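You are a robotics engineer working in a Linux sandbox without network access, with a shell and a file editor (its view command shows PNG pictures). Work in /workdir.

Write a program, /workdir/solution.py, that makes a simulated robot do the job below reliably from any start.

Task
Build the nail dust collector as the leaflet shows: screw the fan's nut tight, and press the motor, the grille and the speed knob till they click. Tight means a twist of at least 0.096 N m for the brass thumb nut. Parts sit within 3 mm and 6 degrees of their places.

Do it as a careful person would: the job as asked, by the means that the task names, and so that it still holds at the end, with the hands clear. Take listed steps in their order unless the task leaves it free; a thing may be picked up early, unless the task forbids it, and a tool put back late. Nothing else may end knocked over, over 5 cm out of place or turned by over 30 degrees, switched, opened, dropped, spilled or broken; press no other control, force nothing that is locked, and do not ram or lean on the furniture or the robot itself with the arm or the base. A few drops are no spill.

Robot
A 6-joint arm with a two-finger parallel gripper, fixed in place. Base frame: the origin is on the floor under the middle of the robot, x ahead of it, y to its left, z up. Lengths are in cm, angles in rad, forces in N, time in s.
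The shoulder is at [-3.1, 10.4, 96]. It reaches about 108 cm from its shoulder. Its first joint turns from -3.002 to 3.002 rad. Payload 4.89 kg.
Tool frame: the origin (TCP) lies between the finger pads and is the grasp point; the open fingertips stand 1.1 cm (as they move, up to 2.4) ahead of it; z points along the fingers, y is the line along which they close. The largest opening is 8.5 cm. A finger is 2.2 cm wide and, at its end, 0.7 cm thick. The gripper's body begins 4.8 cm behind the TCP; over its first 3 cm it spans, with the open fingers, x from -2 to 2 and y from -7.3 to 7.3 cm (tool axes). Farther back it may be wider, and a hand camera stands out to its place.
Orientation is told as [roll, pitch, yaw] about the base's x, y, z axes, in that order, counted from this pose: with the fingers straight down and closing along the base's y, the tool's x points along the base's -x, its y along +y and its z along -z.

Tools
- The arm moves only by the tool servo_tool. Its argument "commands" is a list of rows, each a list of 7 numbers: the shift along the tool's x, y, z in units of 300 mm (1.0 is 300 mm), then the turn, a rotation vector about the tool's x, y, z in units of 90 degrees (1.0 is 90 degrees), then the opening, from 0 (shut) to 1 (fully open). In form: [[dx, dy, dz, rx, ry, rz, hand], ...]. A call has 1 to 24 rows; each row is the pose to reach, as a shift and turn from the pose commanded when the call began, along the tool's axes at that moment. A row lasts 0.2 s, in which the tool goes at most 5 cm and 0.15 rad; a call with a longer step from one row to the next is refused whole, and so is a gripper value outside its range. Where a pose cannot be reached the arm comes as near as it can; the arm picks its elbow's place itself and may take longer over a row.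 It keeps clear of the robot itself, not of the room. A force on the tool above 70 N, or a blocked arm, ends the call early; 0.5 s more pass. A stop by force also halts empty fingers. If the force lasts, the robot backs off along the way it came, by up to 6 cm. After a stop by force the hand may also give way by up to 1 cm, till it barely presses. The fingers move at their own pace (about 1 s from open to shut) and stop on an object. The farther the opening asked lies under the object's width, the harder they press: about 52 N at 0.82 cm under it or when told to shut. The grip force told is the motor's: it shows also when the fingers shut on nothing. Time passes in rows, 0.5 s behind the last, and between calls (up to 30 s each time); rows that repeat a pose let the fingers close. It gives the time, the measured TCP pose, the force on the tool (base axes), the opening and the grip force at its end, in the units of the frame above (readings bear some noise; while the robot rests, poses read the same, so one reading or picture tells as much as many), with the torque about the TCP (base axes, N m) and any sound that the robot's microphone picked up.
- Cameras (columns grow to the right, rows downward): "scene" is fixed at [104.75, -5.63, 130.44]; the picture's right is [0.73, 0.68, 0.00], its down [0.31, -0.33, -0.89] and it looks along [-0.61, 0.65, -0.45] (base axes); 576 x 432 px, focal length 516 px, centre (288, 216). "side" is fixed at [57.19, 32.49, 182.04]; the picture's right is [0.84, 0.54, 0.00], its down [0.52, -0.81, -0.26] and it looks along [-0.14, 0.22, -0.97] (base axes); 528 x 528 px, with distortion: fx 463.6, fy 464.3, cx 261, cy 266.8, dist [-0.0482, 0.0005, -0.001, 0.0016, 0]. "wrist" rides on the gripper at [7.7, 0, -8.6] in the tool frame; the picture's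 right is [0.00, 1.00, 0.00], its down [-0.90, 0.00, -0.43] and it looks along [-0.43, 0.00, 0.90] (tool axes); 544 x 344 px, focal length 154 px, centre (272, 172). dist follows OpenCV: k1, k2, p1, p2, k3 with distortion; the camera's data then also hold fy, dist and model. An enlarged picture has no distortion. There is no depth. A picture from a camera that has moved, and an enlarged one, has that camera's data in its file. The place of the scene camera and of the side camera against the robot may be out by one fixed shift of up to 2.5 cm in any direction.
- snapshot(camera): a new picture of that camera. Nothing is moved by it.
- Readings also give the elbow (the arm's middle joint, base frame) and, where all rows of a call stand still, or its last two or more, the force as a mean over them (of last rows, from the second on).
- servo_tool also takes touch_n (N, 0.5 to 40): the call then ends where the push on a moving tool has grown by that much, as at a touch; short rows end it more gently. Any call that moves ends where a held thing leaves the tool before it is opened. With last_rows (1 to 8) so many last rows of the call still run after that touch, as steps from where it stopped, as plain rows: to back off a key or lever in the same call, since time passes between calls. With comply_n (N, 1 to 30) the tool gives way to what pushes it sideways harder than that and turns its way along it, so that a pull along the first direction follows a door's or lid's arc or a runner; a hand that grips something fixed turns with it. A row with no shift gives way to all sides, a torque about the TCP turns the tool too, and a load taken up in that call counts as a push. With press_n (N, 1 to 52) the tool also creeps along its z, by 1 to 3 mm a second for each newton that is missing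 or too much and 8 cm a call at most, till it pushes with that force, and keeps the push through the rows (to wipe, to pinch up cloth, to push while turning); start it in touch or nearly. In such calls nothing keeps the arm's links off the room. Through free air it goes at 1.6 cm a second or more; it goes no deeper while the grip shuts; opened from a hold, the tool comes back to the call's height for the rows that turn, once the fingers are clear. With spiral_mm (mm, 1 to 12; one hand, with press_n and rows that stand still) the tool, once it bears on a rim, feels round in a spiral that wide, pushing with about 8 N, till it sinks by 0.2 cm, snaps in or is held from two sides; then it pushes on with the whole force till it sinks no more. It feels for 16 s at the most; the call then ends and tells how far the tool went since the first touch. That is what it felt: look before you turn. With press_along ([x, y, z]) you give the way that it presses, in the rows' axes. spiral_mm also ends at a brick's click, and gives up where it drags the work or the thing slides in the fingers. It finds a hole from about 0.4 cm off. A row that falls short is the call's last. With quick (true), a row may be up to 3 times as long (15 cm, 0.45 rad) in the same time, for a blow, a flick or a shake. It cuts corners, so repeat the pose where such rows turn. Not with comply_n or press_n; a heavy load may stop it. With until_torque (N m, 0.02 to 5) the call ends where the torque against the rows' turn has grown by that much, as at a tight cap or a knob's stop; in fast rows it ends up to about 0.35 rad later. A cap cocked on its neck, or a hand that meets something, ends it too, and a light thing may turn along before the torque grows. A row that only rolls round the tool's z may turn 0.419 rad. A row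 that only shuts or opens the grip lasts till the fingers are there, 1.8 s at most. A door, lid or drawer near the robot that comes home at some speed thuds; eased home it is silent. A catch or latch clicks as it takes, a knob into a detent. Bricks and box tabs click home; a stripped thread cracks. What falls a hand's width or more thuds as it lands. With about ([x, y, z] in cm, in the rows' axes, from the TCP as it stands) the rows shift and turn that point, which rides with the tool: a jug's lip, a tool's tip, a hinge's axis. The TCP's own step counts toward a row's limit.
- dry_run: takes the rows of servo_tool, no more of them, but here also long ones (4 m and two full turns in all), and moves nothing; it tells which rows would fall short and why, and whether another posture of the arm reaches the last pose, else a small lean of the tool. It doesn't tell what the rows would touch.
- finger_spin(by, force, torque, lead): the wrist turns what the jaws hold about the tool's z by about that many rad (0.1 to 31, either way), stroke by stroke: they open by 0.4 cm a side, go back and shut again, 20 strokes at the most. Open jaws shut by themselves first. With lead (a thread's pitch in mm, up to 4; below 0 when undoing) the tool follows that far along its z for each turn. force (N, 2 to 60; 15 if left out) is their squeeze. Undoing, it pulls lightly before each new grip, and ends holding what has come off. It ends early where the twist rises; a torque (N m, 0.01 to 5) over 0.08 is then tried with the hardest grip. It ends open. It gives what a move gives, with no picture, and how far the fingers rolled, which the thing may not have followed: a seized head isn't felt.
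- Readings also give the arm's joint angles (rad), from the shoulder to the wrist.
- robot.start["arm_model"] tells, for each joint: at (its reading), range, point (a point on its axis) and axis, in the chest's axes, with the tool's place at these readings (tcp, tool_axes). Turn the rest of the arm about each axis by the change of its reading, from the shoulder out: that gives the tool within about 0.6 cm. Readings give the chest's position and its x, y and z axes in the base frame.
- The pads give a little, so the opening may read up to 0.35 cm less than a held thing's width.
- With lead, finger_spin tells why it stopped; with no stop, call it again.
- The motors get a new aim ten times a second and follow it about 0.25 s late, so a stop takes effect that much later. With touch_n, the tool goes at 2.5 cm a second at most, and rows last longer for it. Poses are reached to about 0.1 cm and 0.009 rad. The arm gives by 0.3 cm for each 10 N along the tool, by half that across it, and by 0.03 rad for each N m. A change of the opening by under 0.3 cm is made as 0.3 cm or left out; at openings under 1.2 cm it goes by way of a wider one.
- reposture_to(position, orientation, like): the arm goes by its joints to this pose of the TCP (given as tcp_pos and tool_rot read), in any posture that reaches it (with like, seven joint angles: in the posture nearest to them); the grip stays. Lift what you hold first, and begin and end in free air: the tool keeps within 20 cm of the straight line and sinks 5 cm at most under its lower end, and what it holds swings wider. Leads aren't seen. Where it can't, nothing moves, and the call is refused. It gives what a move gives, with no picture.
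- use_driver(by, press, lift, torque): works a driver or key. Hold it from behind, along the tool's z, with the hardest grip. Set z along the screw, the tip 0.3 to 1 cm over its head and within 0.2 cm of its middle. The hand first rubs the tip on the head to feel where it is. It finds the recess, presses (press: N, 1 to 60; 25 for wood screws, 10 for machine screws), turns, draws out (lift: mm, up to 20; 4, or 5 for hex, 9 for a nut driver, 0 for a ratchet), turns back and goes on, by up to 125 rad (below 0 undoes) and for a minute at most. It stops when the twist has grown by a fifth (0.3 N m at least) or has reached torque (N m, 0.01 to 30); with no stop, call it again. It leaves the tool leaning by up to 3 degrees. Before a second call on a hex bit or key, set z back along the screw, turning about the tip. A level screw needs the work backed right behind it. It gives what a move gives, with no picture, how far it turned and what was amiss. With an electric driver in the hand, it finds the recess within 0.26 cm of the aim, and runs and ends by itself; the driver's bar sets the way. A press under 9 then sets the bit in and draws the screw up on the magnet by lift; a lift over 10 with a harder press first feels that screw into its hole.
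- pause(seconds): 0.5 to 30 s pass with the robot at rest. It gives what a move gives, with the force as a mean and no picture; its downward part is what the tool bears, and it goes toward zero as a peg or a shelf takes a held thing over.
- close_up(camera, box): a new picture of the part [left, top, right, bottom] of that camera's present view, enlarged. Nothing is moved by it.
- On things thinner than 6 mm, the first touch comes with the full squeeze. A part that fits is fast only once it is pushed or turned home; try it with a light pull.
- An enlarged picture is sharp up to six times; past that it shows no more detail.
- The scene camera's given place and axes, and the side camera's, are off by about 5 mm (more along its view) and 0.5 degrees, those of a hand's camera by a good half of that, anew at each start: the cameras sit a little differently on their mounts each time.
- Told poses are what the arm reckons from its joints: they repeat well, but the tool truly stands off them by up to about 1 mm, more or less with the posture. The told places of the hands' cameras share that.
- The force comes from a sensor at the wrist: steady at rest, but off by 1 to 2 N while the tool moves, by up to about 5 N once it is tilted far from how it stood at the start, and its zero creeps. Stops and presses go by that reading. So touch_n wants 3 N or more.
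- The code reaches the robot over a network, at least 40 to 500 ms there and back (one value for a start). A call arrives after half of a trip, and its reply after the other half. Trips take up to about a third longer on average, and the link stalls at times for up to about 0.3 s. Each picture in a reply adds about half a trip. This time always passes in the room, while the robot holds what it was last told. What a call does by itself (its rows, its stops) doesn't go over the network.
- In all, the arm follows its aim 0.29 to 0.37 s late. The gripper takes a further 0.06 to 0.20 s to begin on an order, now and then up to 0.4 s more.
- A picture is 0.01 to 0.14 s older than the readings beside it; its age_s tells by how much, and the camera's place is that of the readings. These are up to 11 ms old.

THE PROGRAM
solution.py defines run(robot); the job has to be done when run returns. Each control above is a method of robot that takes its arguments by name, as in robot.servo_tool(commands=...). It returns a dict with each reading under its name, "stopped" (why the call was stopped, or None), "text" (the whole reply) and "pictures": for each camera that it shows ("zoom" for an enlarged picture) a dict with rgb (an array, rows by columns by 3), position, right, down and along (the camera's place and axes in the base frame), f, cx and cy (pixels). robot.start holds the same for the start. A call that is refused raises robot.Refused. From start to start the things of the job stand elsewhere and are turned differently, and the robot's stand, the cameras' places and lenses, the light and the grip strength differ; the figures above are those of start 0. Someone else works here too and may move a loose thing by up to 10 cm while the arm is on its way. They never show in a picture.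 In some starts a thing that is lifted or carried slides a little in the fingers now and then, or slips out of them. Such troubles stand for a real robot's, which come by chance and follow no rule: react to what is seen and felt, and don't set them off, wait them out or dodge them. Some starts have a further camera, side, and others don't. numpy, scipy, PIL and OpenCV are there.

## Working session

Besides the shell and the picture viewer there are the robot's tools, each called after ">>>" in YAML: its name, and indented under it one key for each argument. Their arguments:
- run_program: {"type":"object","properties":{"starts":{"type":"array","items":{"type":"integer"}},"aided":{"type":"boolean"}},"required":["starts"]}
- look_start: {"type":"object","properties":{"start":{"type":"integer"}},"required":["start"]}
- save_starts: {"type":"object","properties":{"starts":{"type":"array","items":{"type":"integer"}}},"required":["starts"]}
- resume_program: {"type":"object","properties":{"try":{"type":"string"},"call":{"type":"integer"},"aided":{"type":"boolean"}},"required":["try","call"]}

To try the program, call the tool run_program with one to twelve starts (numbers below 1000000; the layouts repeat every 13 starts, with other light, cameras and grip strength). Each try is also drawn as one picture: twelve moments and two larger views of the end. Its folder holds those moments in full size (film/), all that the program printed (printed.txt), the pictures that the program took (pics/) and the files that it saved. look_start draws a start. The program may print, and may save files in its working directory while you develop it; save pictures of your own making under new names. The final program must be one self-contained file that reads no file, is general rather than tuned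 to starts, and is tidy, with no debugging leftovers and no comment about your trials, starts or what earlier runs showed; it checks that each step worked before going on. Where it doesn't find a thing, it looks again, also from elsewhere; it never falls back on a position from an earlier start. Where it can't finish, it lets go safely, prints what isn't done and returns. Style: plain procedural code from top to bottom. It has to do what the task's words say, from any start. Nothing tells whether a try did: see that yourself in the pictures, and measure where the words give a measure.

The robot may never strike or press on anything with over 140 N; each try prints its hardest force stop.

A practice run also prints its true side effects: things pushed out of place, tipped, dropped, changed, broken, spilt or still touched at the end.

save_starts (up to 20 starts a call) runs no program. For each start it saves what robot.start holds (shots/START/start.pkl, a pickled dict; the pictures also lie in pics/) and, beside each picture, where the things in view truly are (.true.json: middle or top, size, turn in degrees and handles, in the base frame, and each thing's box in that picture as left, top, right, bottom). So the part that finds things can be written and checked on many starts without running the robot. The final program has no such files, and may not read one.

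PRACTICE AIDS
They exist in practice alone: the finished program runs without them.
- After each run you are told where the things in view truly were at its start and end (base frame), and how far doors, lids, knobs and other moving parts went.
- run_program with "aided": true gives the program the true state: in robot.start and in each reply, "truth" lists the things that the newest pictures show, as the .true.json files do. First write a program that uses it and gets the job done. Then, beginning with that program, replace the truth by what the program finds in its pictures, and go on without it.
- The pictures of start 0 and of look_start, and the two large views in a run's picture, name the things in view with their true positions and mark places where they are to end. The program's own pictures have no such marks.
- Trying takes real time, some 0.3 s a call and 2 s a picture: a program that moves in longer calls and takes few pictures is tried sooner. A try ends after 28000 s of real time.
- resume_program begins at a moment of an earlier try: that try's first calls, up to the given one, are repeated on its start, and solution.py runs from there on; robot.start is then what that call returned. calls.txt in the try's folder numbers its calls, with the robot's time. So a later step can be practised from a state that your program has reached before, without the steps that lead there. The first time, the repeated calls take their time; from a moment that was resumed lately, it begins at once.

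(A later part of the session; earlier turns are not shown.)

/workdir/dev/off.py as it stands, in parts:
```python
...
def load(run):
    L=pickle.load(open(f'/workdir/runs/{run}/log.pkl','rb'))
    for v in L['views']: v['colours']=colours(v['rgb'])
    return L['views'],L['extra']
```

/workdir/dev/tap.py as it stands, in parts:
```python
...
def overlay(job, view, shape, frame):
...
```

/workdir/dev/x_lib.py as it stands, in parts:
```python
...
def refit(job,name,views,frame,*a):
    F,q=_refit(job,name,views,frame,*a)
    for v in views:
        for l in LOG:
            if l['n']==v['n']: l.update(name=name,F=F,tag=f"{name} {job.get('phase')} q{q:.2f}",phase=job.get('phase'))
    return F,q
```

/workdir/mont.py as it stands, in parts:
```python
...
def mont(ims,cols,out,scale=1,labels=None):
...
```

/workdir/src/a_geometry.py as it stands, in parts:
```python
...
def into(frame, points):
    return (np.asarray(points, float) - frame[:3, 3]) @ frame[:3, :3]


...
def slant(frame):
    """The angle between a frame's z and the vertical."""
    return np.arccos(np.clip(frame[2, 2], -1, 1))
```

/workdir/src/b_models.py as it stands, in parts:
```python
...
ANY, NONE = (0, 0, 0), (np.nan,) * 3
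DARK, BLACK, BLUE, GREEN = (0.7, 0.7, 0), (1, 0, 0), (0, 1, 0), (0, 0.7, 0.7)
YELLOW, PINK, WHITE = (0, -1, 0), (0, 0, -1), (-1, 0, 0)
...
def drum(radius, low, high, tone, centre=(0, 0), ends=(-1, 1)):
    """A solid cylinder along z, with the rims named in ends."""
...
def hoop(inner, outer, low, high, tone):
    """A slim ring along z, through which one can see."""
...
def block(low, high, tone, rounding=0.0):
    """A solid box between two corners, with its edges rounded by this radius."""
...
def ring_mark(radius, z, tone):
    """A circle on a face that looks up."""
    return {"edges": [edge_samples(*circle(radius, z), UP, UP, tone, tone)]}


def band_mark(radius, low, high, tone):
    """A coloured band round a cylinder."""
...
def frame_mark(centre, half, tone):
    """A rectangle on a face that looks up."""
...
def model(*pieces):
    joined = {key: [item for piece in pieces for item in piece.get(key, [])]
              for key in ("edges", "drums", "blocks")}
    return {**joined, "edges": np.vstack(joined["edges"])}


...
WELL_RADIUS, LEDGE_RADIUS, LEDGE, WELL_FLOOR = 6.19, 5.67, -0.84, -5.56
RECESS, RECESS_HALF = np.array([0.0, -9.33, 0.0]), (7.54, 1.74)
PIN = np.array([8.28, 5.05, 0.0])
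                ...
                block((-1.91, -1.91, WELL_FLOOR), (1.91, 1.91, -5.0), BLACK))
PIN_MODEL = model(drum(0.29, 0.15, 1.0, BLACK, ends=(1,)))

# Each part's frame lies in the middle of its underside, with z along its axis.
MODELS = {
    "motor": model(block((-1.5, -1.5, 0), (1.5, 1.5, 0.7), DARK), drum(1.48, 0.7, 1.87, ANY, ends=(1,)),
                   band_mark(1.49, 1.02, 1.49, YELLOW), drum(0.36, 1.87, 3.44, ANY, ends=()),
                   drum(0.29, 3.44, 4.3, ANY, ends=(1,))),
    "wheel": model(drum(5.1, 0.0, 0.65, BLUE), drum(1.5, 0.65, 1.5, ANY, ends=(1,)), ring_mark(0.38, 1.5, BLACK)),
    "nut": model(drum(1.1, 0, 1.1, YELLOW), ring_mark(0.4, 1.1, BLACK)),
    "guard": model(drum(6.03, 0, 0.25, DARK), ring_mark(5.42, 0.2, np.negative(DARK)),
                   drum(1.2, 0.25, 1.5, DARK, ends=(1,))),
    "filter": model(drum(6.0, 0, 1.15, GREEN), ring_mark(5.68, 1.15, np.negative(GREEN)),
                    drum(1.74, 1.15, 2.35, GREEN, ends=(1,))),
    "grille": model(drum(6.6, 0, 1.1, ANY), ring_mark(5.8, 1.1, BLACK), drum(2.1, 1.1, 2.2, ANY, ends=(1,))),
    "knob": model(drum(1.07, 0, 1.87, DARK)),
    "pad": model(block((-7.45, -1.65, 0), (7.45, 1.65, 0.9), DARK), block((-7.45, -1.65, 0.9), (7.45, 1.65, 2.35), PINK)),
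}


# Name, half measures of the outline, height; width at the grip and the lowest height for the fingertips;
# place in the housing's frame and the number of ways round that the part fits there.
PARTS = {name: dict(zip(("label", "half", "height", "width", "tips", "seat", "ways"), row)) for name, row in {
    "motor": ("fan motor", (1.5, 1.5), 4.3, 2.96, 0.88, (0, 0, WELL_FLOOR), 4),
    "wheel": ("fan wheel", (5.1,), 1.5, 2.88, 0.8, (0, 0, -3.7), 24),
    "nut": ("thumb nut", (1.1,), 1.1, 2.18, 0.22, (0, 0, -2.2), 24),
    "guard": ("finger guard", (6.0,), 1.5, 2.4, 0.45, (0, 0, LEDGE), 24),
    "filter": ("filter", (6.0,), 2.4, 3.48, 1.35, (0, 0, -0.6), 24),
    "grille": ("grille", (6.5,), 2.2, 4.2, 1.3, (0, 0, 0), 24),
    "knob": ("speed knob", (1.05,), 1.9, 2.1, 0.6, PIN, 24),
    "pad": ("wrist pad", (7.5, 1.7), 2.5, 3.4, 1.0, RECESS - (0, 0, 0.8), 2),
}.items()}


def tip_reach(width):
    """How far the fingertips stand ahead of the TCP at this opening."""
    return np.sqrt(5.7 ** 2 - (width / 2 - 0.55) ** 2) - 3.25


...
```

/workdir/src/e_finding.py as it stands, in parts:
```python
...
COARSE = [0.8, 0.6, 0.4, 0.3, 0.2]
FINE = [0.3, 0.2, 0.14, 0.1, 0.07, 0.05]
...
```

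```bash
cd /workdir && cat src/e_finding.py src/f_planning.py
```

```text
# ---------------------------------------------------------------- finding the housing

COARSE = [0.8, 0.6, 0.4, 0.3, 0.2]
FINE = [0.3, 0.2, 0.14, 0.1, 0.07, 0.05]


def dark_rings(job, view):
    """Where the well would be for each dark outline that is a level circle on a bright ground."""
    brightness, eye, centres = view["colours"][..., 0], camera_of(job, view)[:3, 3], []
    contrast = cv2.dilate(brightness, np.ones((25, 25), np.uint8)) - brightness
    for limit in (0.12, 0.2, 0.3, 0.42):
        for contour in cv2.findContours((contrast > limit).astype(np.uint8), cv2.RETR_LIST, cv2.CHAIN_APPROX_NONE)[0]:
            hull = cv2.convexHull(contour)[:, 0]
            lines = sight_lines(job, view, hull)
            if len(hull) < 12 or unit(lines)[:, 2].max() > -0.2:
                continue
            flat = lines[:, :2] / -lines[:, 2:]
            middle = np.linalg.lstsq(np.c_[2 * flat, np.ones(len(flat))], (flat ** 2).sum(1), rcond=None)[0][:2]
            radii = length(flat - middle)
            depth = WELL_RADIUS / radii.mean()
            centre = eye + depth * np.array([*middle, -1])
            if radii.std() < 0.07 * radii.mean() and 40 < centre[2] and length(centre[:2]) < 125:
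                if all(length(centre - other) > 2 for other in centres):
                    centres.append(centre)
    return centres


def housing_in(job, view):
    """The pose of the housing in one picture, or None."""
    best, merit = None, 0.65
    level = view["colours"][..., 0]
    for centre in dark_rings(job, view):
        rim = project(job, view, around(centre, WELL_RADIUS + 0.8)).astype(np.float32)
        if np.median(cv2.remap(level, rim[None], None, cv2.INTER_NEAREST)) < np.percentile(level, 99) - 0.25:
            continue
        for yaw in np.arange(24) * np.pi / 12:
            frame, quality = fit(job, [view], HOUSING_FACE, pose(centre, rot(z=yaw)), [3, 3, 3, 0, 0, 0.15],
                                 [1.2, 0.8, 0.5, 0.3])
            if quality > merit:
                best, merit = frame, quality
    return best


def hover(job, point, height, turn=0.0):
    """The tool pose with the fingers straight down, this high over a point or as near as the arm gets."""
    return within_reach(job, pose(point + height * UP, rot(z=bearing_of(job, point) + turn) @ FINGERS_DOWN), 2)


def wide_photo(job):
    return photo(job, out_of(job["tool"] @ job["mount"], [(-9, -9, 1), (9, 9, 1)]))


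def housing_hints(job):
    """Rough poses of the housing, first from the fixed cameras, then from a sweep with the hand camera."""
    for camera in ("scene", "side"):
        if camera in job["robot"].start["pictures"]:
            yield housing_in(job, view_of(job["robot"].snapshot(camera=camera)["pictures"][camera]))
    ahead, level = bearing_of(job, job["tool"][:3, 3]), max(job["tool"][2, 3], 108)
    for turn in (0, 0.4, -0.4, -0.8, 0.8):
        move(job, hover(job, job["arm"]["base"] * (1, 1, 0) + 58 * heading(ahead + turn), level))
        yield housing_in(job, wide_photo(job))


def find_housing(job):
    """Finds the housing, and measures it and the camera's mount by turning the hand over the well."""
    for hint in housing_hints(job):
        if hint is None:
            continue
        over = hover(job, hint[:3, 3], 17)
        move(job, pose((*over[:2, 3], max(over[2, 3], job["tool"][2, 3])), over[:3, :3]), over)
        frame = housing_in(job, photo(job, around(hint[:3, 3], 17)))
        if frame is None:
            continue
        views = []
        for height, turn in ((11, 0), (5, -1.5), (5, 0), (5, 1.5)):
            move(job, hover(job, frame[:3, 3], height, turn))
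            fingers = out_of(job["tool"], [(0, 5.5, -1), (0, -5.5, -1)])
            views.append(photo(job, np.vstack([around(frame[:3, 3], 7.5), fingers])))
        job["housing"] = frame
        job["housing"], quality = fit(job, views, HOUSING, frame, [1, 1, 1, 0, 0, 0.05], COARSE + FINE,
                                      mount_spread=[0.3, 0.3, 0.3, 0.01, 0.01, 0.01])
        if quality > 0.6:
            return True
        del job["housing"]
        job["mount"] = CAMERA_MOUNT
    return False


# ---------------------------------------------------------------- finding the parts

SURVEYS = [[(-21, -11, 17), (0, -12, 17), (21, -11, 17)],
           [(27, -17, 22), (12, 0, 24), (-12, 0, 24), (-27, -17, 22)]]


def survey_views(job, stations):
    """Pictures of the board and the table round it, with the hand at these places over the housing's frame."""
    views, job["grip"] = [], FULL_OPENING
    for station in stations:
        point = out_of(job["housing"], station)
        turn = wrap(np.arctan2(job["housing"][1, 1], job["housing"][0, 1]) - bearing_of(job, point))
        travel(job, hover(job, point, 0, np.clip(turn, -2.3, 2.3)))
        field = [(station[0] + x, y, -6) for x in (-26, 26) for y in (-30, 14)]
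        views.append(photo(job, out_of(job["housing"], field)))
    return views


def ground_level(job, spots):
    """The height of what lies under these spots of the housing's frame."""
    on_board = box_gap(spots, *job["board"][:, :2]) < 0
    level = np.where(box_gap(spots, *HOUSING_BOX[:, :2]) < 0, 0, job["board"][on_board.astype(int), 2])
    return np.where(length(spots) < LEDGE_RADIUS, job["well floor"], level)


def colour_map(job, view, spots):
    """The colours just over these spots, less the board's own colour, and which of them the picture shows."""
    local = np.c_[spots, ground_level(job, spots) + 0.9]
    points, eye = out_of(job["housing"], local), camera_of(job, view)[:3, 3]
    pixels = project(job, view, points)
    seen = ((pixels > 0) & (pixels < np.array(view["rgb"].shape[1::-1]) - 1)).all(1)
    seen &= ~hidden_by_housing(job["housing"], points, eye)
    for frame, shape in view["blockers"]:
        seen &= ~hidden(shape, into(frame, points), into(frame, eye))
    column, row = np.where(seen[:, None], pixels + 0.5, 0).astype(int).T
    found = view["colours"][row, column]
    return found - np.median(found[seen & (np.abs(local[:, 2] - job["board"][1, 2] - 0.9) < 0.1)], 0), seen
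# ---------------------------------------------------------------- choosing grips

SPARE_OPENING = 1.2


def hand_points(width):
    """Points on the outside of the hand, in tool axes. The first eighteen are the fingers' ends."""
    half, tip = width / 2, tip_reach(width)
    back = np.r_[0, 0.65, np.arange(1.5, 12, 0.7)]
    levels = (0, 0.65, 3.5, 4.3, 8.6 + 0.2 * width)
    breadth = np.interp(back, levels, (half + 0.75, half + 1.45, half + 1.45, half + 3.2, 6.3 + width / 10))
    depth = np.interp(back, (3.5, 4.3, 6), (1.1, 1.4, 2))
    tips = [(x, y, tip) for x in (-1.1, 0, 1.1) for y in (-half, half)]
    sides = [(x * d, y * b, tip - h) for h, d, b in zip(back, depth, breadth) for x in (-1, 0, 1) for y in (-1, 1)]
    boxes = [(x, y, z) for x in (-5.5, 7.0, 8.8, 10.5) for y in (-2, 0, 2) for z in (-8.0, -12.4)]
    return np.vstack([tips, sides, boxes, circle(3.9, -9.9)[0][::3], circle(4.2, -16)[0][::3]])


def part_points(name, margin=0.0):
    """Points that enclose a part, in its own frame."""
    half, height = np.add(PARTS[name]["half"], margin), PARTS[name]["height"]
    if len(half) == 1:
        return around(np.zeros(3), half[0], height)
    return np.array([(x * half[0], y * half[1], z) for x in (-1, 1) for y in (-1, 1) for z in (0, height)])


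def box_gap(points, low, high):
    beyond = np.maximum(low - points, points - high)
    return length(np.maximum(beyond, 0)) + np.minimum(beyond.max(1), 0)


def part_gap(name, frame, points):
    """How far points are from the outline of a part."""
    half, points = PARTS[name]["half"], into(frame, points)
    if len(half) == 1:
        points = np.stack([length(points[:, :2]), 0 * points[:, 0], points[:, 2]], 1)
    corner = np.array([half[0], half[-1], 0])
    return box_gap(points, -corner, corner + PARTS[name]["height"] * UP)


def room_gap(job, points, skip):
    """How far points are from the housing, the other parts and the space behind them, where the leaflet stands."""
    local = into(job["housing"], points)
    well = np.where(local[:, 2] > LEDGE, WELL_RADIUS, LEDGE_RADIUS) - length(local[:, :2])
    gaps = [np.maximum(box_gap(local, *HOUSING_BOX), well),
            np.maximum(16.5 + 0.25 * local[:, 2] - local[:, 1], local[:, 2] - 21)]
    for name, frame in job["places"].items():
        if name != skip and length(into(job["housing"], frame[:3, 3])[:2]) > 1:
            gaps.append(part_gap(name, frame, points))
    return np.min(gaps, 0)


def floor_gap(job, points):
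    """How far points are from the board and the table."""
    local = into(job["housing"], points)
    return np.minimum(box_gap(local, *job["board"]), local[:, 2] - job["board"][0, 2])


def effort(job, tool, outline, skip):
    """How awkward a tool pose is: infinite where the arm cannot get there or the hand has no room."""
    stance = posture(job, tool)
    if stance["spare"] < 1.5 or abs(stance["roll"]) > 2.7 or stance["bend"] < 0.55:
        return np.inf
    points = np.vstack([out_of(tool, outline), stance["links"]])
    room, floor = room_gap(job, points, skip), floor_gap(job, points)
    gap = min(room[:-3].min(), floor[18:-3].min(), room[-3:].min() - 7.5, floor[-3:].min() - 7.5)
    if gap < 0.25 or floor[:18].min() < 0.12:
        return np.inf
    return 0.1 * stance["roll"] ** 2 + 1 / gap + 1 / stance["spare"] + (1 - stance["bend"])


def grip_pose(point, width, beyond, yaw, lean, roll=0.0):
    """A hand whose fingertips reach a little beyond a point. A positive lean lowers the camera."""
    axes = rot(z=yaw) @ rot(x=roll) @ rot(y=-lean) @ FINGERS_DOWN
    return pose(point + (beyond - tip_reach(width)) * axes[:, 2], axes)


def fitting_grips(name, frame):
    """Grips over a part's top with which it can be fitted, as (awkwardness, tool pose, width)."""
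    part, grips = PARTS[name], []
    yaws = (0, np.pi) if name == "pad" else np.arange(24) * np.pi / 12
    most = {"motor": 0, "nut": 0, "wheel": 1}.get(name, 6)
    for lean in 0.12 * np.arange(-most, most + 1):
        sine = abs(np.sin(lean))
        for higher in (0, 0.15, 0.3) if name == "nut" else (0,):
            point = (part["tips"] + higher + 1.1 * sine + 0.8 * sine * np.cos(lean)) * UP
            grips += [(5 * (sine + higher), frame @ grip_pose(point, part["width"], 0.8 * sine, yaw, lean),
                       part["width"]) for yaw in yaws]
    return grips


def upending_grips(name, frame):
    """Grips of a part that lies on its side, leaning toward its top so that it can be stood up."""
    width, axis = PARTS[name]["width"], frame[:3, 2]
    along, rise = np.arctan2(axis[1], axis[0]), np.arcsin(axis[2])
    point = out_of(frame, (0, 0, 1.55))
    return [(0, grip_pose(point, width, 0.55, along + turn, way * (lean - rise)), width)
            for turn, way in ((np.pi, 1), (0, -1)) for lean in (0.5, 0.58, 0.66, 0.9, 1.0)]


def shifting_grips(name, frame):
    """Any grips that are good enough to take a part out of a tight spot."""
    part = PARTS[name]
    if slant(frame) > 0.9:
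        frame = pose(frame[:3, 3], rot(z=np.arctan2(frame[1, 2], frame[0, 2])) @ rot(y=slant(frame) - np.pi / 2))
        holds = [((0.44 * part["height"], 0, 0), part["width"], yaw) for yaw in (0, np.pi)]
        holds += [((0.5 * part["height"], 0, 0), part["height"], yaw) for yaw in (np.pi / 2, -np.pi / 2)]
    else:
        yaws = (0, np.pi) if name == "pad" else np.arange(12) * np.pi / 6
        holds = [((0, 0, part["tips"] + 0.6), part["width"], yaw) for yaw in yaws]
    leans, rolls = ((0,), (0,)) if part["half"][-1] > 4 else ((-0.6, -0.3, 0, 0.3, 0.6), (-0.32, -0.16, 0, 0.16, 0.32))
    return [(1.5 * abs(lean) + 5 * abs(roll) + 3 * (0.6 - beyond) + abs(aside) + (width != part["width"]),
             frame @ grip_pose(point + aside * heading(yaw), width, beyond, yaw, lean, roll), width)
            for point, width, yaw in holds for lean in leans for roll in rolls
            for beyond, aside in ((0.6, 0), (0.25, 0), (0.6, 0.4), (0.6, -0.4))]


def seats(job, name):
    """The poses that a part may have when it is fitted."""
    part = PARTS[name]
    return [job["housing"] @ pose(part["seat"], rot(z=2 * np.pi * way / part["ways"])) for way in range(part["ways"])]


def rests(job, name, axes):
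    """Poses on free spots of the board, with these axes turned about the vertical in all ways."""
    (left, front, _), (right, back, top) = job["board"]
    outline = part_points(name) @ axes.T
    reach = min(length(outline[:, :2]).max(), 6.5)
    spots = out_of(job["housing"], [(x, y, top - outline[:, 2].min())
                                    for x in np.arange(left + reach + 1, right - reach - 1, 2)
                                    for y in np.arange(front + reach + 1, back - reach - 1, 2)])
    room = room_gap(job, spots, name) - reach
    inland = -box_gap(into(job["housing"], spots)[:, :2], *job["board"][:, :2])
    merit = np.minimum(room, 7) + 0.7 * np.minimum(inland, 7) - 0.5 * np.maximum(length(spots[:, :2]) - 80, 0)
    chosen = []
    for index in np.argsort(-merit):
        if room[index] > 1.5 and len(chosen) < 10 and all(length(spots[index] - spot) > 3.5 for spot in chosen):
            chosen.append(spots[index])
    return [pose(spot, rot(z=yaw) @ axes) for spot in chosen for yaw in np.arange(12) * np.pi / 6]


def best_goal(job, name, held, width, goals):
    """Among the poses that a held part may be put in, the one that suits the arm best, and its awkwardness."""
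    outline, back = hand_points(width + 0.9), inverse(held)
    costs = [effort(job, goal @ back, outline, name) for goal in goals]
    return (goals[np.argmin(costs)], min(costs)) if goals else (None, np.inf)


def best_grip(job, name, frame, grips, goals):
    """The grip with which a part is best taken to one of the goals, as (tool pose, width), or None."""
    outlines = {width: hand_points(width + SPARE_OPENING) for width in {grip[2] for grip in grips}}
    costs = [cost + effort(job, tool, outlines[width], name) for cost, tool, width in grips]
    best, least = None, np.inf
    for index in np.argsort(costs)[:120]:
        if costs[index] + 1.0 >= least:
            break
        _, tool, width = grips[index]
        total = costs[index] + best_goal(job, name, inverse(tool) @ frame, width, goals)[1]
        if total < least:
            best, least = (tool, width), total
    return best


def plan(job, name):
    """What to do next with a loose part: fit it, stand it up or take it to a free spot.
    Gives the grip (None if there is none), the poses it may go to, and whether those are its seat."""
    frame = job["places"][name]
    lying = slant(frame) > 0.9
    next_grips = upending_grips if lying else fitting_grips
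    goals = rests(job, name, np.eye(3)) if lying else seats(job, name)
    grip = best_grip(job, name, frame, next_grips(name, frame), goals)
    if grip is not None:
        return grip, goals, not lying
    outline = hand_points(PARTS[name]["width"] + SPARE_OPENING)
    goals = [rest for rest in rests(job, name, rot(y=np.pi / 2) if lying else np.eye(3))
             if name != "pad" and not lying
             or effort(job, next_grips(name, rest)[1 if lying else 12][1], outline, name) < 1.0]
    return best_grip(job, name, frame, shifting_grips(name, frame), goals), goals, False
```

```bash
cd /workdir && cat src/g_handling.py dev/tap.py dev/truth.py dev/x_lib.py dev/x_a.py dev/x_s.py dev/off.py dev/show.py
```

```text
# ---------------------------------------------------------------- looking closely, picking and placing

CARRY_HEIGHT = 3.3


def travel(job, goal, load=np.zeros((0, 3))):
    """Goes to a tool pose, over everything on the board. Load: points of a held part, in tool axes."""
    outline, stops = np.vstack([hand_points(job["width"]), load]), []
    for tool in (job["tool"], goal):
        lack = job["housing"][2, 3] + CARRY_HEIGHT - out_of(tool, outline)[:, 2].min()
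        if lack > 0.3:
            stops.append(within_reach(job, shifted(tool, lack * UP), 0.5))
    return move(job, *stops, goal)


def look_from_two_sides(job, centre, radius, height):
    """Two pictures of a place, from sides where the housing hides it least."""
    top = max(centre[2] + 10.5, job["housing"][2, 3] + CARRY_HEIGHT + 1.5)
    options = []
    for turn in np.arange(-8, 9) * 0.3:
        tool = within_reach(job, pose((*centre[:2], top), rot(z=bearing_of(job, centre) + turn) @ FINGERS_DOWN), 2)
        eye = (tool @ job["mount"])[:3, 3]
        hidden_share = hidden_by_housing(job["housing"], around(centre, min(radius, 2), 1), eye).mean()
        if effort(job, tool, hand_points(FULL_OPENING), None) < np.inf:
            options.append((4 * hidden_share + 0.05 * abs(turn), eye, tool))
    pairs = [(first[0] + second[0] - min(length(first[1] - second[1]), 10) / 10, first[2], second[2])
             for index, first in enumerate(options) for second in options[:index]]
    tools = min(pairs, key=lambda pair: pair[0])[1:]
    job["grip"], views = FULL_OPENING, []
    for tool in sorted(tools, key=lambda tool: length(rotvec(tool[:3, :3] @ job["tool"][:3, :3].T))):
        travel(job, tool)
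        views.append(photo(job, around(centre, radius, height)))
    return views


def refit(job, name, views, frame, shift, turn, reaches=FINE):
    """Fits a part that lies within about this shift and turn of a pose."""
    return fit(job, views, MODELS[name], frame, [shift] * 3 + [turn] * 3, reaches)


def pick(job, name, tool, width):
    """Takes a part with this grip and lifts it a little. Gives its pose in the hand, or None."""
    frame, points = job["places"][name], part_points(name, 0.8)
    job["grip"] = width + SPARE_OPENING
    above = out_of(frame, part_points(name))[:, 2].max() + 1.5 - out_of(tool, hand_points(job["grip"]))[:, 2].min()
    travel(job, shifted(tool, above * UP))
    view = photo(job, out_of(frame, points))
    seen, _ = refit(job, name, job["views"] + [view], frame, 0.1, 0.02)
    if refit(job, name, [view], seen, 0.05, 0.01, FINE[-3:])[1] < 0.3:
        return None
    tool = shifted(tool, seen[:3, 3] - frame[:3, 3])
    frame = shifted(frame, seen[:3, 3] - frame[:3, 3])
    if move(job, tool, pace=0.45, touch_n=6):
        before = job["tool"]
        set_grip(job, max(0, width - 0.6) if name == "pad" else 0)
        if abs(job["width"] - width) < 0.7:
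            held = inverse(before) @ frame
            held[1, 3] -= (held[:3, 3] + held[:3, 2] * PARTS[name]["height"] / 2)[1]
            move(job, shifted(job["tool"], 2 * UP), pace=0.7)
            return held if holding(job, width) else None
        set_grip(job, width + SPARE_OPENING)
    move(job, shifted(job["tool"], above * UP), pace=1)
    return None


def holding(job, width):
    return abs(job["width"] - width) < 0.7


def pose_in_hand(job, name, held):
    """Measures how a part sits in the fingers, in case it has shifted. None if it is not there."""
    view = photo(job, out_of(job["tool"] @ held, part_points(name, 1.0)))
    frame, quality = refit(job, name, [view], view["tool"] @ held, 0.25, 0.05, [0.5, 0.4] + FINE)
    return inverse(view["tool"]) @ frame if quality > 0.3 else None


def let_go(job, width):
    """Opens the fingers a little and draws them off upward."""
    set_grip(job, width + 0.9)
    move(job, shifted(job["tool"], 3 * UP), pace=1)


def press(job, force, **options):
    """Pushes straight down with this force."""
    down = [float(value) for value in -UP @ job["tool"][:3, :3]]
    return send(job, [job["tool"]] * 5, press_n=force, press_along=down, **options)


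def press_till_click(job):
    clicks = job["clicks"]
    for force in (20, 36, 52):
        press(job, force)
        if job["clicks"] > clicks:
            break
    press(job, 1)
    return job["clicks"] > clicks


def put(job, name, held, width, goals, entry):
    """Takes a held part to the best of the goals and lowers it there from this height until it touches.
    Gives its pose then, or None if it got lost on the way."""
    goal = best_goal(job, name, held, width, goals)[0]
    if not travel(job, shifted(goal @ inverse(held), (entry + 0.8) * UP), out_of(held, part_points(name))):
        return None
    seen = pose_in_hand(job, name, held)
    if seen is None or not holding(job, width):
        return None
    print('   in hand', seen[:3,3]-held[:3,3], rotvec(seen[:3,:3]@held[:3,:3].T))
    held = seen
    turn = rotvec(goal[:3, :3] @ (job["tool"] @ held)[:3, :3].T)
    if PARTS[name]["ways"] > 4:
        goal = pose(goal[:3, 3], rot(z=-turn[2]) @ goal[:3, :3])
    tool = goal @ inverse(held)
    move(job, shifted(tool, (entry + 0.35) * UP), pace=0.5)
    move(job, shifted(tool, -0.5 * UP), pace=0.25, touch_n=4)
    return job["tool"] @ held


# ================= DEV ONLY =================
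import pickle as _pk, time as _tm
np.set_printoptions(precision=3, suppress=True, linewidth=200)
LOG = []
_send, _photo, _fit = send, photo, fit
VERBOSE = True
def short(reply):
    skip = ('time','tcp_pos','tool_rot','ft_force','torque','gripper_width','grasp_force','joint','elbow','chest','mean force')
    return ' | '.join(l.replace("the force on the tool changed by as much as was asked; the commanded pose now lies on the row's line, as far along as the tool got",'touch') for l in reply['text'].splitlines() if not l.startswith(skip))
def tell(job, reply, what):
    job['truth'] = reply.get('truth', job.get('truth'))
    if VERBOSE or reply['stopped'] or short(reply):
        print(f"  [{job['robot'].n}] t={reply['time']:.0f} {what} p={job['tool'][:3,3]} F={job['force']} w={job['width']} gf={reply['grasp_force']} {short(reply)}")
def send(job, poses, **o):
    r = _send(job, poses, **o)
    e = job['tool'][:3,3]-poses[-1][:3,3]; a = rotvec(job['tool'][:3,:3]@poses[-1][:3,:3].T)
    tell(job, r, f"servo{len(poses)} { {k:v for k,v in o.items() if k!='press_along'} or ''} e={np.round(e,2)} a={length(a):.3f}")
    return r
def photo(job, points):
    v = _photo(job, points)
    v['n'] = job['robot'].n
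    v['truth'] = job['robot'].truth
    LOG.append({k: x for k, x in v.items() if k != 'colours'})
    return v
class Tap:
    def __init__(s, robot): s.r = robot; s.n = 0; s.start = robot.start; s.Refused = robot.Refused; s.truth = robot.start.get('truth')
    def __getattr__(s, k):
        f = getattr(s.r, k)
        def g(**kw):
            s.n += 1
            out = f(**kw)
            if out.get('truth'): s.truth = out['truth']
            return out
        return g
def overlay(job, view, shape, frame):
    im = view['rgb'].copy(); eye = camera_of(job, view)[:3,3]
    P = out_of(frame, visible_edges(shape, into(frame, eye))[:,:3]); keep = np.ones(len(P), bool)
    if shape['blocks'] or shape['drums']:
        for f, o in view['blockers']: keep &= ~hidden(o, into(f, P), into(f, eye))
    if 'housing' in job: keep &= ~hidden_by_housing(job['housing'], P, eye)
    for u in project(job, view, P[keep]):
        if abs(u).max() < 3000: cv2.circle(im, tuple(np.round(u*16).astype(int).tolist()), 16, (255,0,0), -1, cv2.LINE_AA, 4)
    return im
def dump(extra=None):
    _pk.dump(dict(views=LOG, extra=extra), open('log.pkl', 'wb'))
def new_job(robot):
    job = {'robot': Tap(robot), 'clicks': 0, 'grip': 8.5, 'mount': CAMERA_MOUNT.copy()}
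    job['arm'] = arm_lengths(robot.start['arm_model'], robot.start['chest position'])
    record(job, robot.start)
    return job
def true_of(job, word):
    return next((t for t in job['robot'].truth if word in t['name']), None)
import json as _json
WORD={'motor':'fan motor','wheel':'fan wheel','nut':'thumb nut','guard':'finger guard','filter':'pleated','grille':'top grille','knob':'speed knob','pad':'wrist pad'}
def truth_frame(name,t,H=None):
    c=np.array(t['centre'],float); y=np.radians(t['yaw']); tl=np.radians(t['tilt'])
    if name=='motor' and tl>1: A=rot(z=y)@rot(y=tl)
    elif tl>.03 and H is not None:
        l=into(H,c); d=[abs(l[0]-31.5),abs(l[0]+31.5),abs(l[1]+22.7),abs(l[1]-8.3)]; out=[0,np.pi,-np.pi/2,np.pi/2][int(np.argmin(d))]
        A=rot(z=out)@rot(y=tl)@rot(z=y-out)
    else: A=rot(z=y)
    return pose(c-A[:,2]*PARTS[name]['height']/2,A)
HXY={0:(47,70.67),1:(42,80.67),2:(47,60.67),3:(42,65.67),4:(42,75.67),5:(47,65.67),6:(47,65.67),7:(47,75.67),8:(47,75.67),9:(52,65.67),10:(57,65.67),11:(52,70.67),12:(47,60.67)}
def truth_job(st):
    S=_pk.load(open(f'/workdir/shots/{st}/start.pkl','rb')); T=_json.load(open(f'/workdir/shots/{st}/pics/000_side.true.json'))['things']
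    H=pose([*HXY[st%13],81.0]); job={'housing':H,'board':BOARD_BOX,'mount':CAMERA_MOUNT,'arm':arm_lengths(S['arm_model'],S['chest position'])}
    job['places']={n:truth_frame(n,next(t for t in T if w in t['name']),H) for n,w in WORD.items()}
    return job

VERBOSE=False
ENTRY={'motor':.6,'wheel':2.45,'nut':.95,'guard':.85,'filter':1.5,'grille':1.2,'knob':1.0,'pad':1.0}
_refit=refit
def refit(job,name,views,frame,*a):
    F,q=_refit(job,name,views,frame,*a)
    for v in views:
        for l in LOG:
            if l['n']==v['n']: l.update(name=name,F=F,tag=f"{name} {job.get('phase')} q{q:.2f}",phase=job.get('phase'))
    return F,q

VERBOSE=False
ENTRY={'motor':.6,'wheel':2.45,'nut':.95,'guard':.85,'filter':1.5,'grille':1.2,'knob':1.0,'pad':1.0}
_refit=refit
def refit(job,name,views,frame,*a):
    F,q=_refit(job,name,views,frame,*a)
    for v in views:
        for l in LOG:
            if l['n']==v['n']: l.update(name=name,F=F,tag=f"{name} {job.get('phase')} q{q:.2f}",phase=job.get('phase'))
    return F,q
def calibrate(job, H):
    c = H[:3,3]; b = bearing_of(job,c); views=[]
    job['housing']=H
    for h, y in ((11,0),(4.5,-1.5),(4.5,0),(4.5,1.5)):
        move(job, within_reach(job,pose(c+h*UP, rot(z=b+y)@FINGERS_DOWN)))
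        views.append(photo(job, np.vstack([around(c,7), out_of(job['tool'],[(0,5.5,-1),(0,-5.5,-1)])])))
    job['housing'],q=fit(job,views,HOUSING,H,[.5,.5,.5,1e-3,1e-3,.05],[.6,.5,.4,.3,.2,.15,.1,.07,.05,.05],[.3,.3,.3,.01,.01,.01])
    print('housing',job['housing'][:3,3],q)
def locate(job,name,phase):
    job['phase']=phase; F=job['places'][name]; P=PARTS[name]; mid=out_of(F,P['height']/2*UP); low=out_of(F,part_points(name))[:,2].min()
    job['views']=look_from_two_sides(job,np.array([*mid[:2],low]),max(P['half'][0],P['height']/2)+1.5,P['height'])
    F2,q=refit(job,name,job['views'],F,.5,.15,COARSE[1:]+FINE)
    t=true_of(job,WORD[name])
    print(name,phase,'q%.2f'%q,'at',into(job['housing'],F2[:3,3]),'slant %.3f'%slant(F2),'truth',t and (into(job['housing'],t['centre']),t['tilt'],np.array(t['foot_top_z'])-81))
    if slant(F2)<.04: F2=pose(F2[:3,3],rot(*-tilt_to(F2[:3,2]))@F2[:3,:3])
    job['places'][name]=F2
def run(robot):
    job=new_job(robot); job['board']=BOARD_BOX
    T={n:true_of(job,w) for n,w in WORD.items()}
    move(job, within_reach(job, pose([47,55,104], rot(z=1.57)@FINGERS_DOWN))); photo(job, around([47,60,75],40))
    T={n:true_of(job,w) or T[n] for n,w in WORD.items()}
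    calibrate(job,pose(np.array(true_of(job,'housing')['centre'])+[0,2.27,2.6]))
    job['places']={n:truth_frame(n,T[n],job['housing']) for n in PARTS}
    try:
        for name in PARTS:
            for k in range(5):
                locate(job,name,'loose')
                grip,goals,final=plan(job,name)
                job['phase']='pre'; held=pick(job,name,*grip)
                print('  picked',held is not None,'w',job['width'],'call',job['robot'].n)
                if held is None: continue
                w=job['width']; job['phase']='hand'
                F=put(job,name,held,w,goals,ENTRY[name] if final else 1)
                if F is None: print('LOST'); return
                held=inverse(job['tool'])@F
                print('  touch at',into(job['housing'],F[:3,3]))
                if final and name in('motor','grille','knob'):
                    print('  click',press_till_click(job),into(job['housing'],(job['tool']@held)[:3,3]))
                elif final and name!='nut':
                    press(job,6); print('  pressed',into(job['housing'],(job['tool']@held)[:3,3]))
                job['places'][name]=job['tool']@held
                let_go(job,w)
                if final: break
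            locate(job,name,'seated')
            if name=='nut':
                G=pose(out_of(job['housing'],[0,0,-1.35+.25+tip_reach(2.2)]),rot(z=bearing_of(job,job['housing'][:3,3]))@FINGERS_DOWN)
                job['grip']=3.2; travel(job,shifted(G,2*UP)); move(job,G,pace=.4,touch_n=5)
                for k in range(3):
                    r=record(job,job['robot'].finger_spin(by=25,lead=1.25,torque=.22)); print('  spin',job['tool'][:3,3]-G[:3,3],short(r))
                    if 'twist' in r['text']: break
                job['grip']=3.2; move(job,shifted(job['tool'],3*UP)); job['places']['nut']=seats(job,'nut')[0]; locate(job,name,'tight')
    finally:
        dump(dict(H=job['housing'],mount=job['mount']))
def run(robot):
    job=new_job(robot); job['board']=BOARD_BOX; job['places']={}
    ok=find_housing(job); T={}
    if not ok: print('NO HOUSING'); dump(); return
    n0=len(LOG)
    for st in SURVEYS[0]:
        survey_views(job,[st]); LOG[-1]['phase']='survey'
        T.update({n:true_of(job,w) for n,w in WORD.items() if true_of(job,w)})
    job['places']={n:truth_frame(n,T[n],job['housing']) for n in PARTS}
    for name in ('pad','wheel','filter','motor','nut','knob','guard','grille'):
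        F=job['places'][name]; P=PARTS[name]; mid=out_of(F,P['height']/2*UP)
        look_from_two_sides(job,np.array([*mid[:2],job['housing'][2,3]-6.2]),max(P['half'][0],P['height']/2)+2,P['height'])
        for l in LOG[-2:]: l.update(name=name,F=F,phase='loose',tag=name,T=true_of(job,WORD[name]))
    print(job['housing'][:3,3],job['robot'].n)
    dump(dict(H=job['housing'],mount=job['mount'],T=T,arm=job['arm']))
# offline helpers
import pickle,sys,glob
sys.path.insert(0,'/workdir')
src=''.join(open(f).read() for f in sorted(glob.glob('/workdir/src/*.py')))+open('/workdir/dev/tap.py').read()
exec(compile(src,'src','exec'))
from mont import mont
def load(run):
    L=pickle.load(open(f'/workdir/runs/{run}/log.pkl','rb'))
    for v in L['views']: v['colours']=colours(v['rgb'])
    return L['views'],L['extra']
# usage: show.py RUN "filter expr on v,i" [cols] [scale]
exec(open('/workdir/dev/off.py').read())
V,E=load(sys.argv[1]); job={'mount':E['mount'],'housing':E['H']}
W=[(i,v) for i,v in enumerate(V) if eval(sys.argv[2],{'i':i,'name':v.get('name'),'phase':v.get('phase'),'n':v['n']})][:12]
mont([overlay(job,v,MODELS[v['name']],v['F']) if 'F' in v else v['rgb'] for i,v in W],int(sys.argv[3]) if len(sys.argv)>3 else 3,'/workdir/v/a.png',float(sys.argv[4]) if len(sys.argv)>4 else 1,[f"{i} [{v['n']}] {v.get('tag','')}" for i,v in W])
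```

View /workdir/start0/pics/000_side.png

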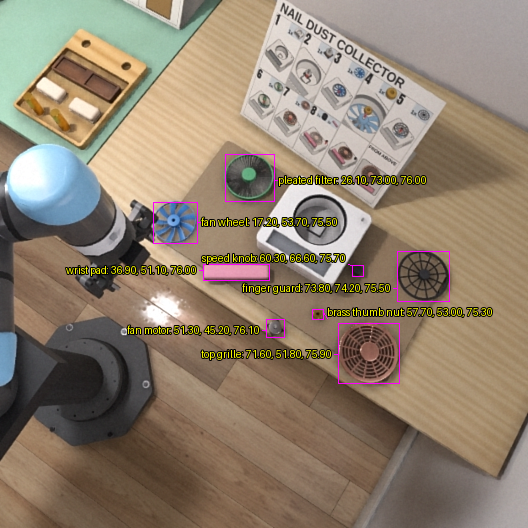

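```bash
cd /workdir; cat mont.py; ls runs v; cat /tmp/t4.py
```

```text
import pickle,cv2,numpy as np,sys
def mont(ims,cols,out,scale=1,labels=None):
    h=max(i.shape[0] for i in ims); w=max(i.shape[1] for i in ims)
    rows=(len(ims)+cols-1)//cols
    M=np.zeros((rows*h,cols*w,3),np.uint8)
    for k,i in enumerate(ims):
        i=np.ascontiguousarray(i).copy()
        if labels: cv2.putText(i,str(labels[k]),(3,14),0,0.5,(255,255,0),1)
        M[k//cols*h:k//cols*h+i.shape[0],k%cols*w:k%cols*w+i.shape[1]]=i
    if scale!=1: M=cv2.resize(M,None,fx=scale,fy=scale,interpolation=cv2.INTER_CUBIC if scale>1 else cv2.INTER_AREA)
    cv2.imwrite(out,M[:,:,::-1])
if __name__=='__main__':
    L=pickle.load(open(sys.argv[1]+'/log.pkl','rb'))
    idx=eval(sys.argv[2]); idx=[i for i in idx if i<len(L)]
    mont([L[i]['pic']['rgb'] for i in idx],int(sys.argv[3]),'v/a.png',float(sys.argv[4]) if len(sys.argv)>4 else 1,[f"{i} {L[i]['tag']}" for i in idx])
runs:
002_start0
003_start2
004_start2
005_start2
006_start2
007_start1
007_start12
007_start2
007_start4
007_start5
007_start7
008_start0
009_start0
010_start0
011_start0
012_start14
012_start15
012_start16
012_start17
012_start18
012_start19
012_start20
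012_start21
012_start22
012_start23
012_start24
012_start25

v:
a.png
b.png
scenes0.png
scenes1.png
scenes2.png
exec(open('/workdir/dev/off.py').read()); exec(open('/workdir/dev/truth.py').read())
import time
for st in range(13):
    job=truth_job(st); line=[]; t=time.time()
    for name in PARTS:
        for k in range(4):
            F=job['places'][name]; g,goals,final=plan(job,name)
            if g is None: line.append(name+' NONE'); break
            held=inverse(g[0])@F; G,c=best_goal(job,name,held,g[1],goals); T=G@inverse(held)
            line.append(f"{name if k==0 else ''}{'' if final else '*'}:{np.degrees(np.arccos(-g[0][2,2])):.0f}/{posture(job,g[0])['roll']:.1f}"+('' if final else f">{np.round(into(job['housing'],G[:3,3])[:2])}{np.degrees(np.arccos(-T[2,2])):.0f}/{posture(job,T)['roll']:.1f}"))
            job['places'][name]=G
            if final: break
    print(st,' '.join(line),round(time.time()-t,1))
```

```bash
cd /workdir && python3 - <<'EOF'
import re
s=open('src/b_models.py').read()
a=s.index('PIN_MODEL = '); b=s.index('def tip_reach')
s=s[:a]+'''
# Each part's frame lies in the middle of its underside, with z along its axis.
MODELS = {
    "motor": model(block((-1.5, -1.5, 0), (1.5, 1.5, 0.7), DARK), drum(1.49, 0.7, 1.89, ANY, ends=(1,)),
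                   band_mark(1.53, 1.03, 1.49, YELLOW), drum(0.39, 1.89, 3.56, ANY, ends=()),
                   drum(0.29, 3.56, 4.34, ANY, ends=(1,))),
    "wheel": model(hoop(5.05, 5.25, 0.38, 0.56, BLUE), drum(1.51, 0.65, 1.45, ANY, ends=(1,)),
                   ring_mark(0.42, 1.5, BLACK)),
    "nut": model(drum(1.13, 0.02, 1.02, YELLOW), ring_mark(0.41, 1.1, BLACK)),
    "guard": model(hoop(5.42, 6.01, 0.02, 0.24, DARK), hoop(3.3, 3.62, 0.02, 0.24, DARK),
                   drum(1.17, 0.25, 1.38, DARK, ends=(1,))),
    "filter": model(drum(6.07, 0.5, 1.1, GREEN, ends=(1,)), ring_mark(5.68, 1.1, np.negative(GREEN)),
                    drum(1.72, 1.1, 2.35, GREEN, ends=(1,))),
    "grille": model(drum(6.64, 0.55, 0.92, PINK), ring_mark(5.79, 0.98, BLACK), drum(2.11, 1.1, 2.22, ANY, ends=(1,))),
    "knob": model(drum(1.07, 0, 1.85, DARK)),
    "pad": model(frame_mark((0, 0, 0), (7.39, 1.66), DARK), block((-7.5, -1.7, 0.38), (7.5, 1.7, 2.5), PINK, 0.46),
                 {"blocks": [np.array([(-7.39, -1.66, 0), (7.39, 1.66, 2.2)])]}),
}

# Name, half measures of the outline, height; width at the grip and the lowest height for the fingertips;
# place in the housing's frame, the number of ways round that the part fits there, and how far it slides in.
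PARTS = {name: dict(zip(("label", "half", "height", "width", "tips", "seat", "ways", "entry"), row)) for name, row in {
    "motor": ("fan motor", (1.5, 1.5), 4.3, 2.96, 0.88, (0, 0, WELL_FLOOR), 4, 0.6),
    "wheel": ("fan wheel", (5.25,), 1.5, 2.88, 0.8, (0, 0, -3.7), 24, 2.45),
    "nut": ("thumb nut", (1.1,), 1.1, 2.18, 0.22, (0, 0, -2.2), 24, 0.95),
    "guard": ("finger guard", (6.0,), 1.5, 2.4, 0.45, (0, 0, -0.85), 24, 0.85),
    "filter": ("filter", (6.07,), 2.4, 3.4, 1.35, (0, 0, -0.55), 24, 0.6),
    "grille": ("grille", (6.6,), 2.2, 4.2, 1.3, (0, 0, 0), 24, 1.2),
    "knob": ("speed knob", (1.05,), 1.9, 2.1, 0.6, PIN, 24, 1.0),
    "pad": ("wrist pad", (7.5, 1.7), 2.5, 3.4, 1.0, RECESS - (0, 0, 0.7), 2, 0.8),
}.items()}


'''+s[b:]
open('src/b_models.py','w').write(s)
EOF
cat > /tmp/t5.py <<'EOF'
exec(open('/workdir/dev/off.py').read()); exec(open('/workdir/dev/truth.py').read())
ims=[];lab=[]
for st in (14,15,16,17,18,19,20,22,23,24,25):
    V,E=load(f'012_start{st}'); job={'mount':E['mount'],'housing':E['H']}
    line=[]
    for name in PARTS:
        W=[v for v in V if v.get('name')==name]
        F,q=refit(job,name,W,W[0]['F'],.5,.15,COARSE[1:]+FINE)
        d=into(E['H'],F[:3,3])
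        line.append(f"{name} {q:.2f} z{d[2]:.2f} s{slant(F):.2f}")
        if name=='pad' and len(ims)<6: ims.append(overlay(job,W[0],MODELS[name],F)); lab.append(str(st))
    print(st,' | '.join(line))
mont(ims,3,'/workdir/v/a.png',1,lab)
EOF
python3 /tmp/t5.py
```

```text
14 motor 0.74 z-4.70 s1.59 | wheel 0.83 z-6.25 s0.00 | nut 0.88 z-6.23 s0.01 | guard 0.76 z-6.28 s0.02 | filter 0.91 z-6.20 s0.00 | grille 0.86 z-6.25 s0.00 | knob 0.81 z-6.24 s0.00 | pad 0.86 z-6.23 s0.02
15 motor 0.79 z-4.66 s1.59 | wheel 0.84 z-6.18 s0.16 | nut 0.88 z-6.19 s0.01 | guard 0.87 z-6.18 s0.00 | filter 0.93 z-6.20 s0.01 | grille 0.83 z-6.24 s0.11 | knob 0.90 z-6.20 s0.01 | pad 0.84 z-6.27 s0.02
16 motor 0.82 z-4.70 s1.59 | wheel 0.86 z-6.22 s0.00 | nut 0.85 z-7.01 s0.01 | guard 0.88 z-6.19 s0.00 | filter 0.94 z-6.20 s0.00 | grille 0.87 z-6.22 s0.00 | knob 0.80 z-6.17 s0.04 | pad 0.90 z-6.24 s0.02
17 motor 0.80 z-4.66 s1.59 | wheel 0.79 z-6.22 s0.01 | nut 0.88 z-6.21 s0.00 | guard 0.81 z-6.27 s0.00 | filter 0.90 z-6.21 s0.00 | grille 0.88 z-6.27 s0.11 | knob 0.80 z-6.24 s0.01 | pad 0.85 z-6.26 s0.02
18 motor 0.74 z-4.76 s1.58 | wheel 0.87 z-6.25 s0.15 | nut 0.89 z-6.22 s0.01 | guard 0.83 z-6.21 s0.00 | filter 0.93 z-6.31 s0.12 | grille 0.89 z-6.31 s0.10 | knob 0.88 z-6.14 s0.01 | pad 0.89 z-6.25 s0.03
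19 motor 0.75 z-4.68 s1.59 | wheel 0.90 z-6.18 s0.01 | nut 0.88 z-6.30 s0.68 | guard 0.88 z-6.16 s0.00 | filter 0.94 z-6.17 s0.01 | grille 0.90 z-6.18 s0.00 | knob 0.89 z-6.18 s0.01 | pad 0.93 z-6.21 s0.03
20 motor 0.14 z-4.91 s1.81 | wheel 0.90 z-6.17 s0.00 | nut 0.88 z-6.16 s0.01 | guard 0.85 z-6.19 s0.00 | filter 0.95 z-6.17 s0.00 | grille 0.86 z-6.35 s0.09 | knob 0.82 z-6.23 s0.02 | pad 0.83 z-6.21 s0.01
22 motor 0.75 z-4.62 s1.60 | wheel 0.82 z-6.24 s0.00 | nut 0.85 z-6.20 s0.00 | guard 0.82 z-6.19 s0.00 | filter 0.89 z-6.22 s0.00 | grille 0.86 z-6.21 s0.00 | knob 0.86 z-6.20 s0.01 | pad 0.79 z-6.24 s0.02
23 motor 0.85 z-6.99 s0.00 | wheel 0.86 z-6.24 s0.00 | nut 0.87 z-6.26 s0.01 | guard 0.87 z-6.22 s0.01 | filter 0.93 z-6.18 s0.01 | grille 0.85 z-6.25 s0.00 | knob 0.85 z-6.21 s0.01 | pad 0.95 z-6.25 s0.01
24 motor 0.84 z-4.66 s1.60 | wheel 0.83 z-6.16 s0.00 | nut 0.87 z-6.29 s0.65 | guard 0.86 z-6.20 s0.00 | filter 0.94 z-6.16 s0.01 | grille 0.88 z-6.21 s0.00 | knob 0.76 z-6.19 s0.01 | pad 0.83 z-6.21 s0.04
25 motor 0.80 z-5.47 s1.58 | wheel 0.82 z-6.22 s0.00 | nut 0.88 z-6.17 s0.02 | guard 0.84 z-6.23 s0.00 | filter 0.93 z-6.20 s0.01 | grille 0.87 z-6.34 s0.10 | knob 0.90 z-6.19 s0.01 | pad 0.94 z-6.20 s0.02
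```

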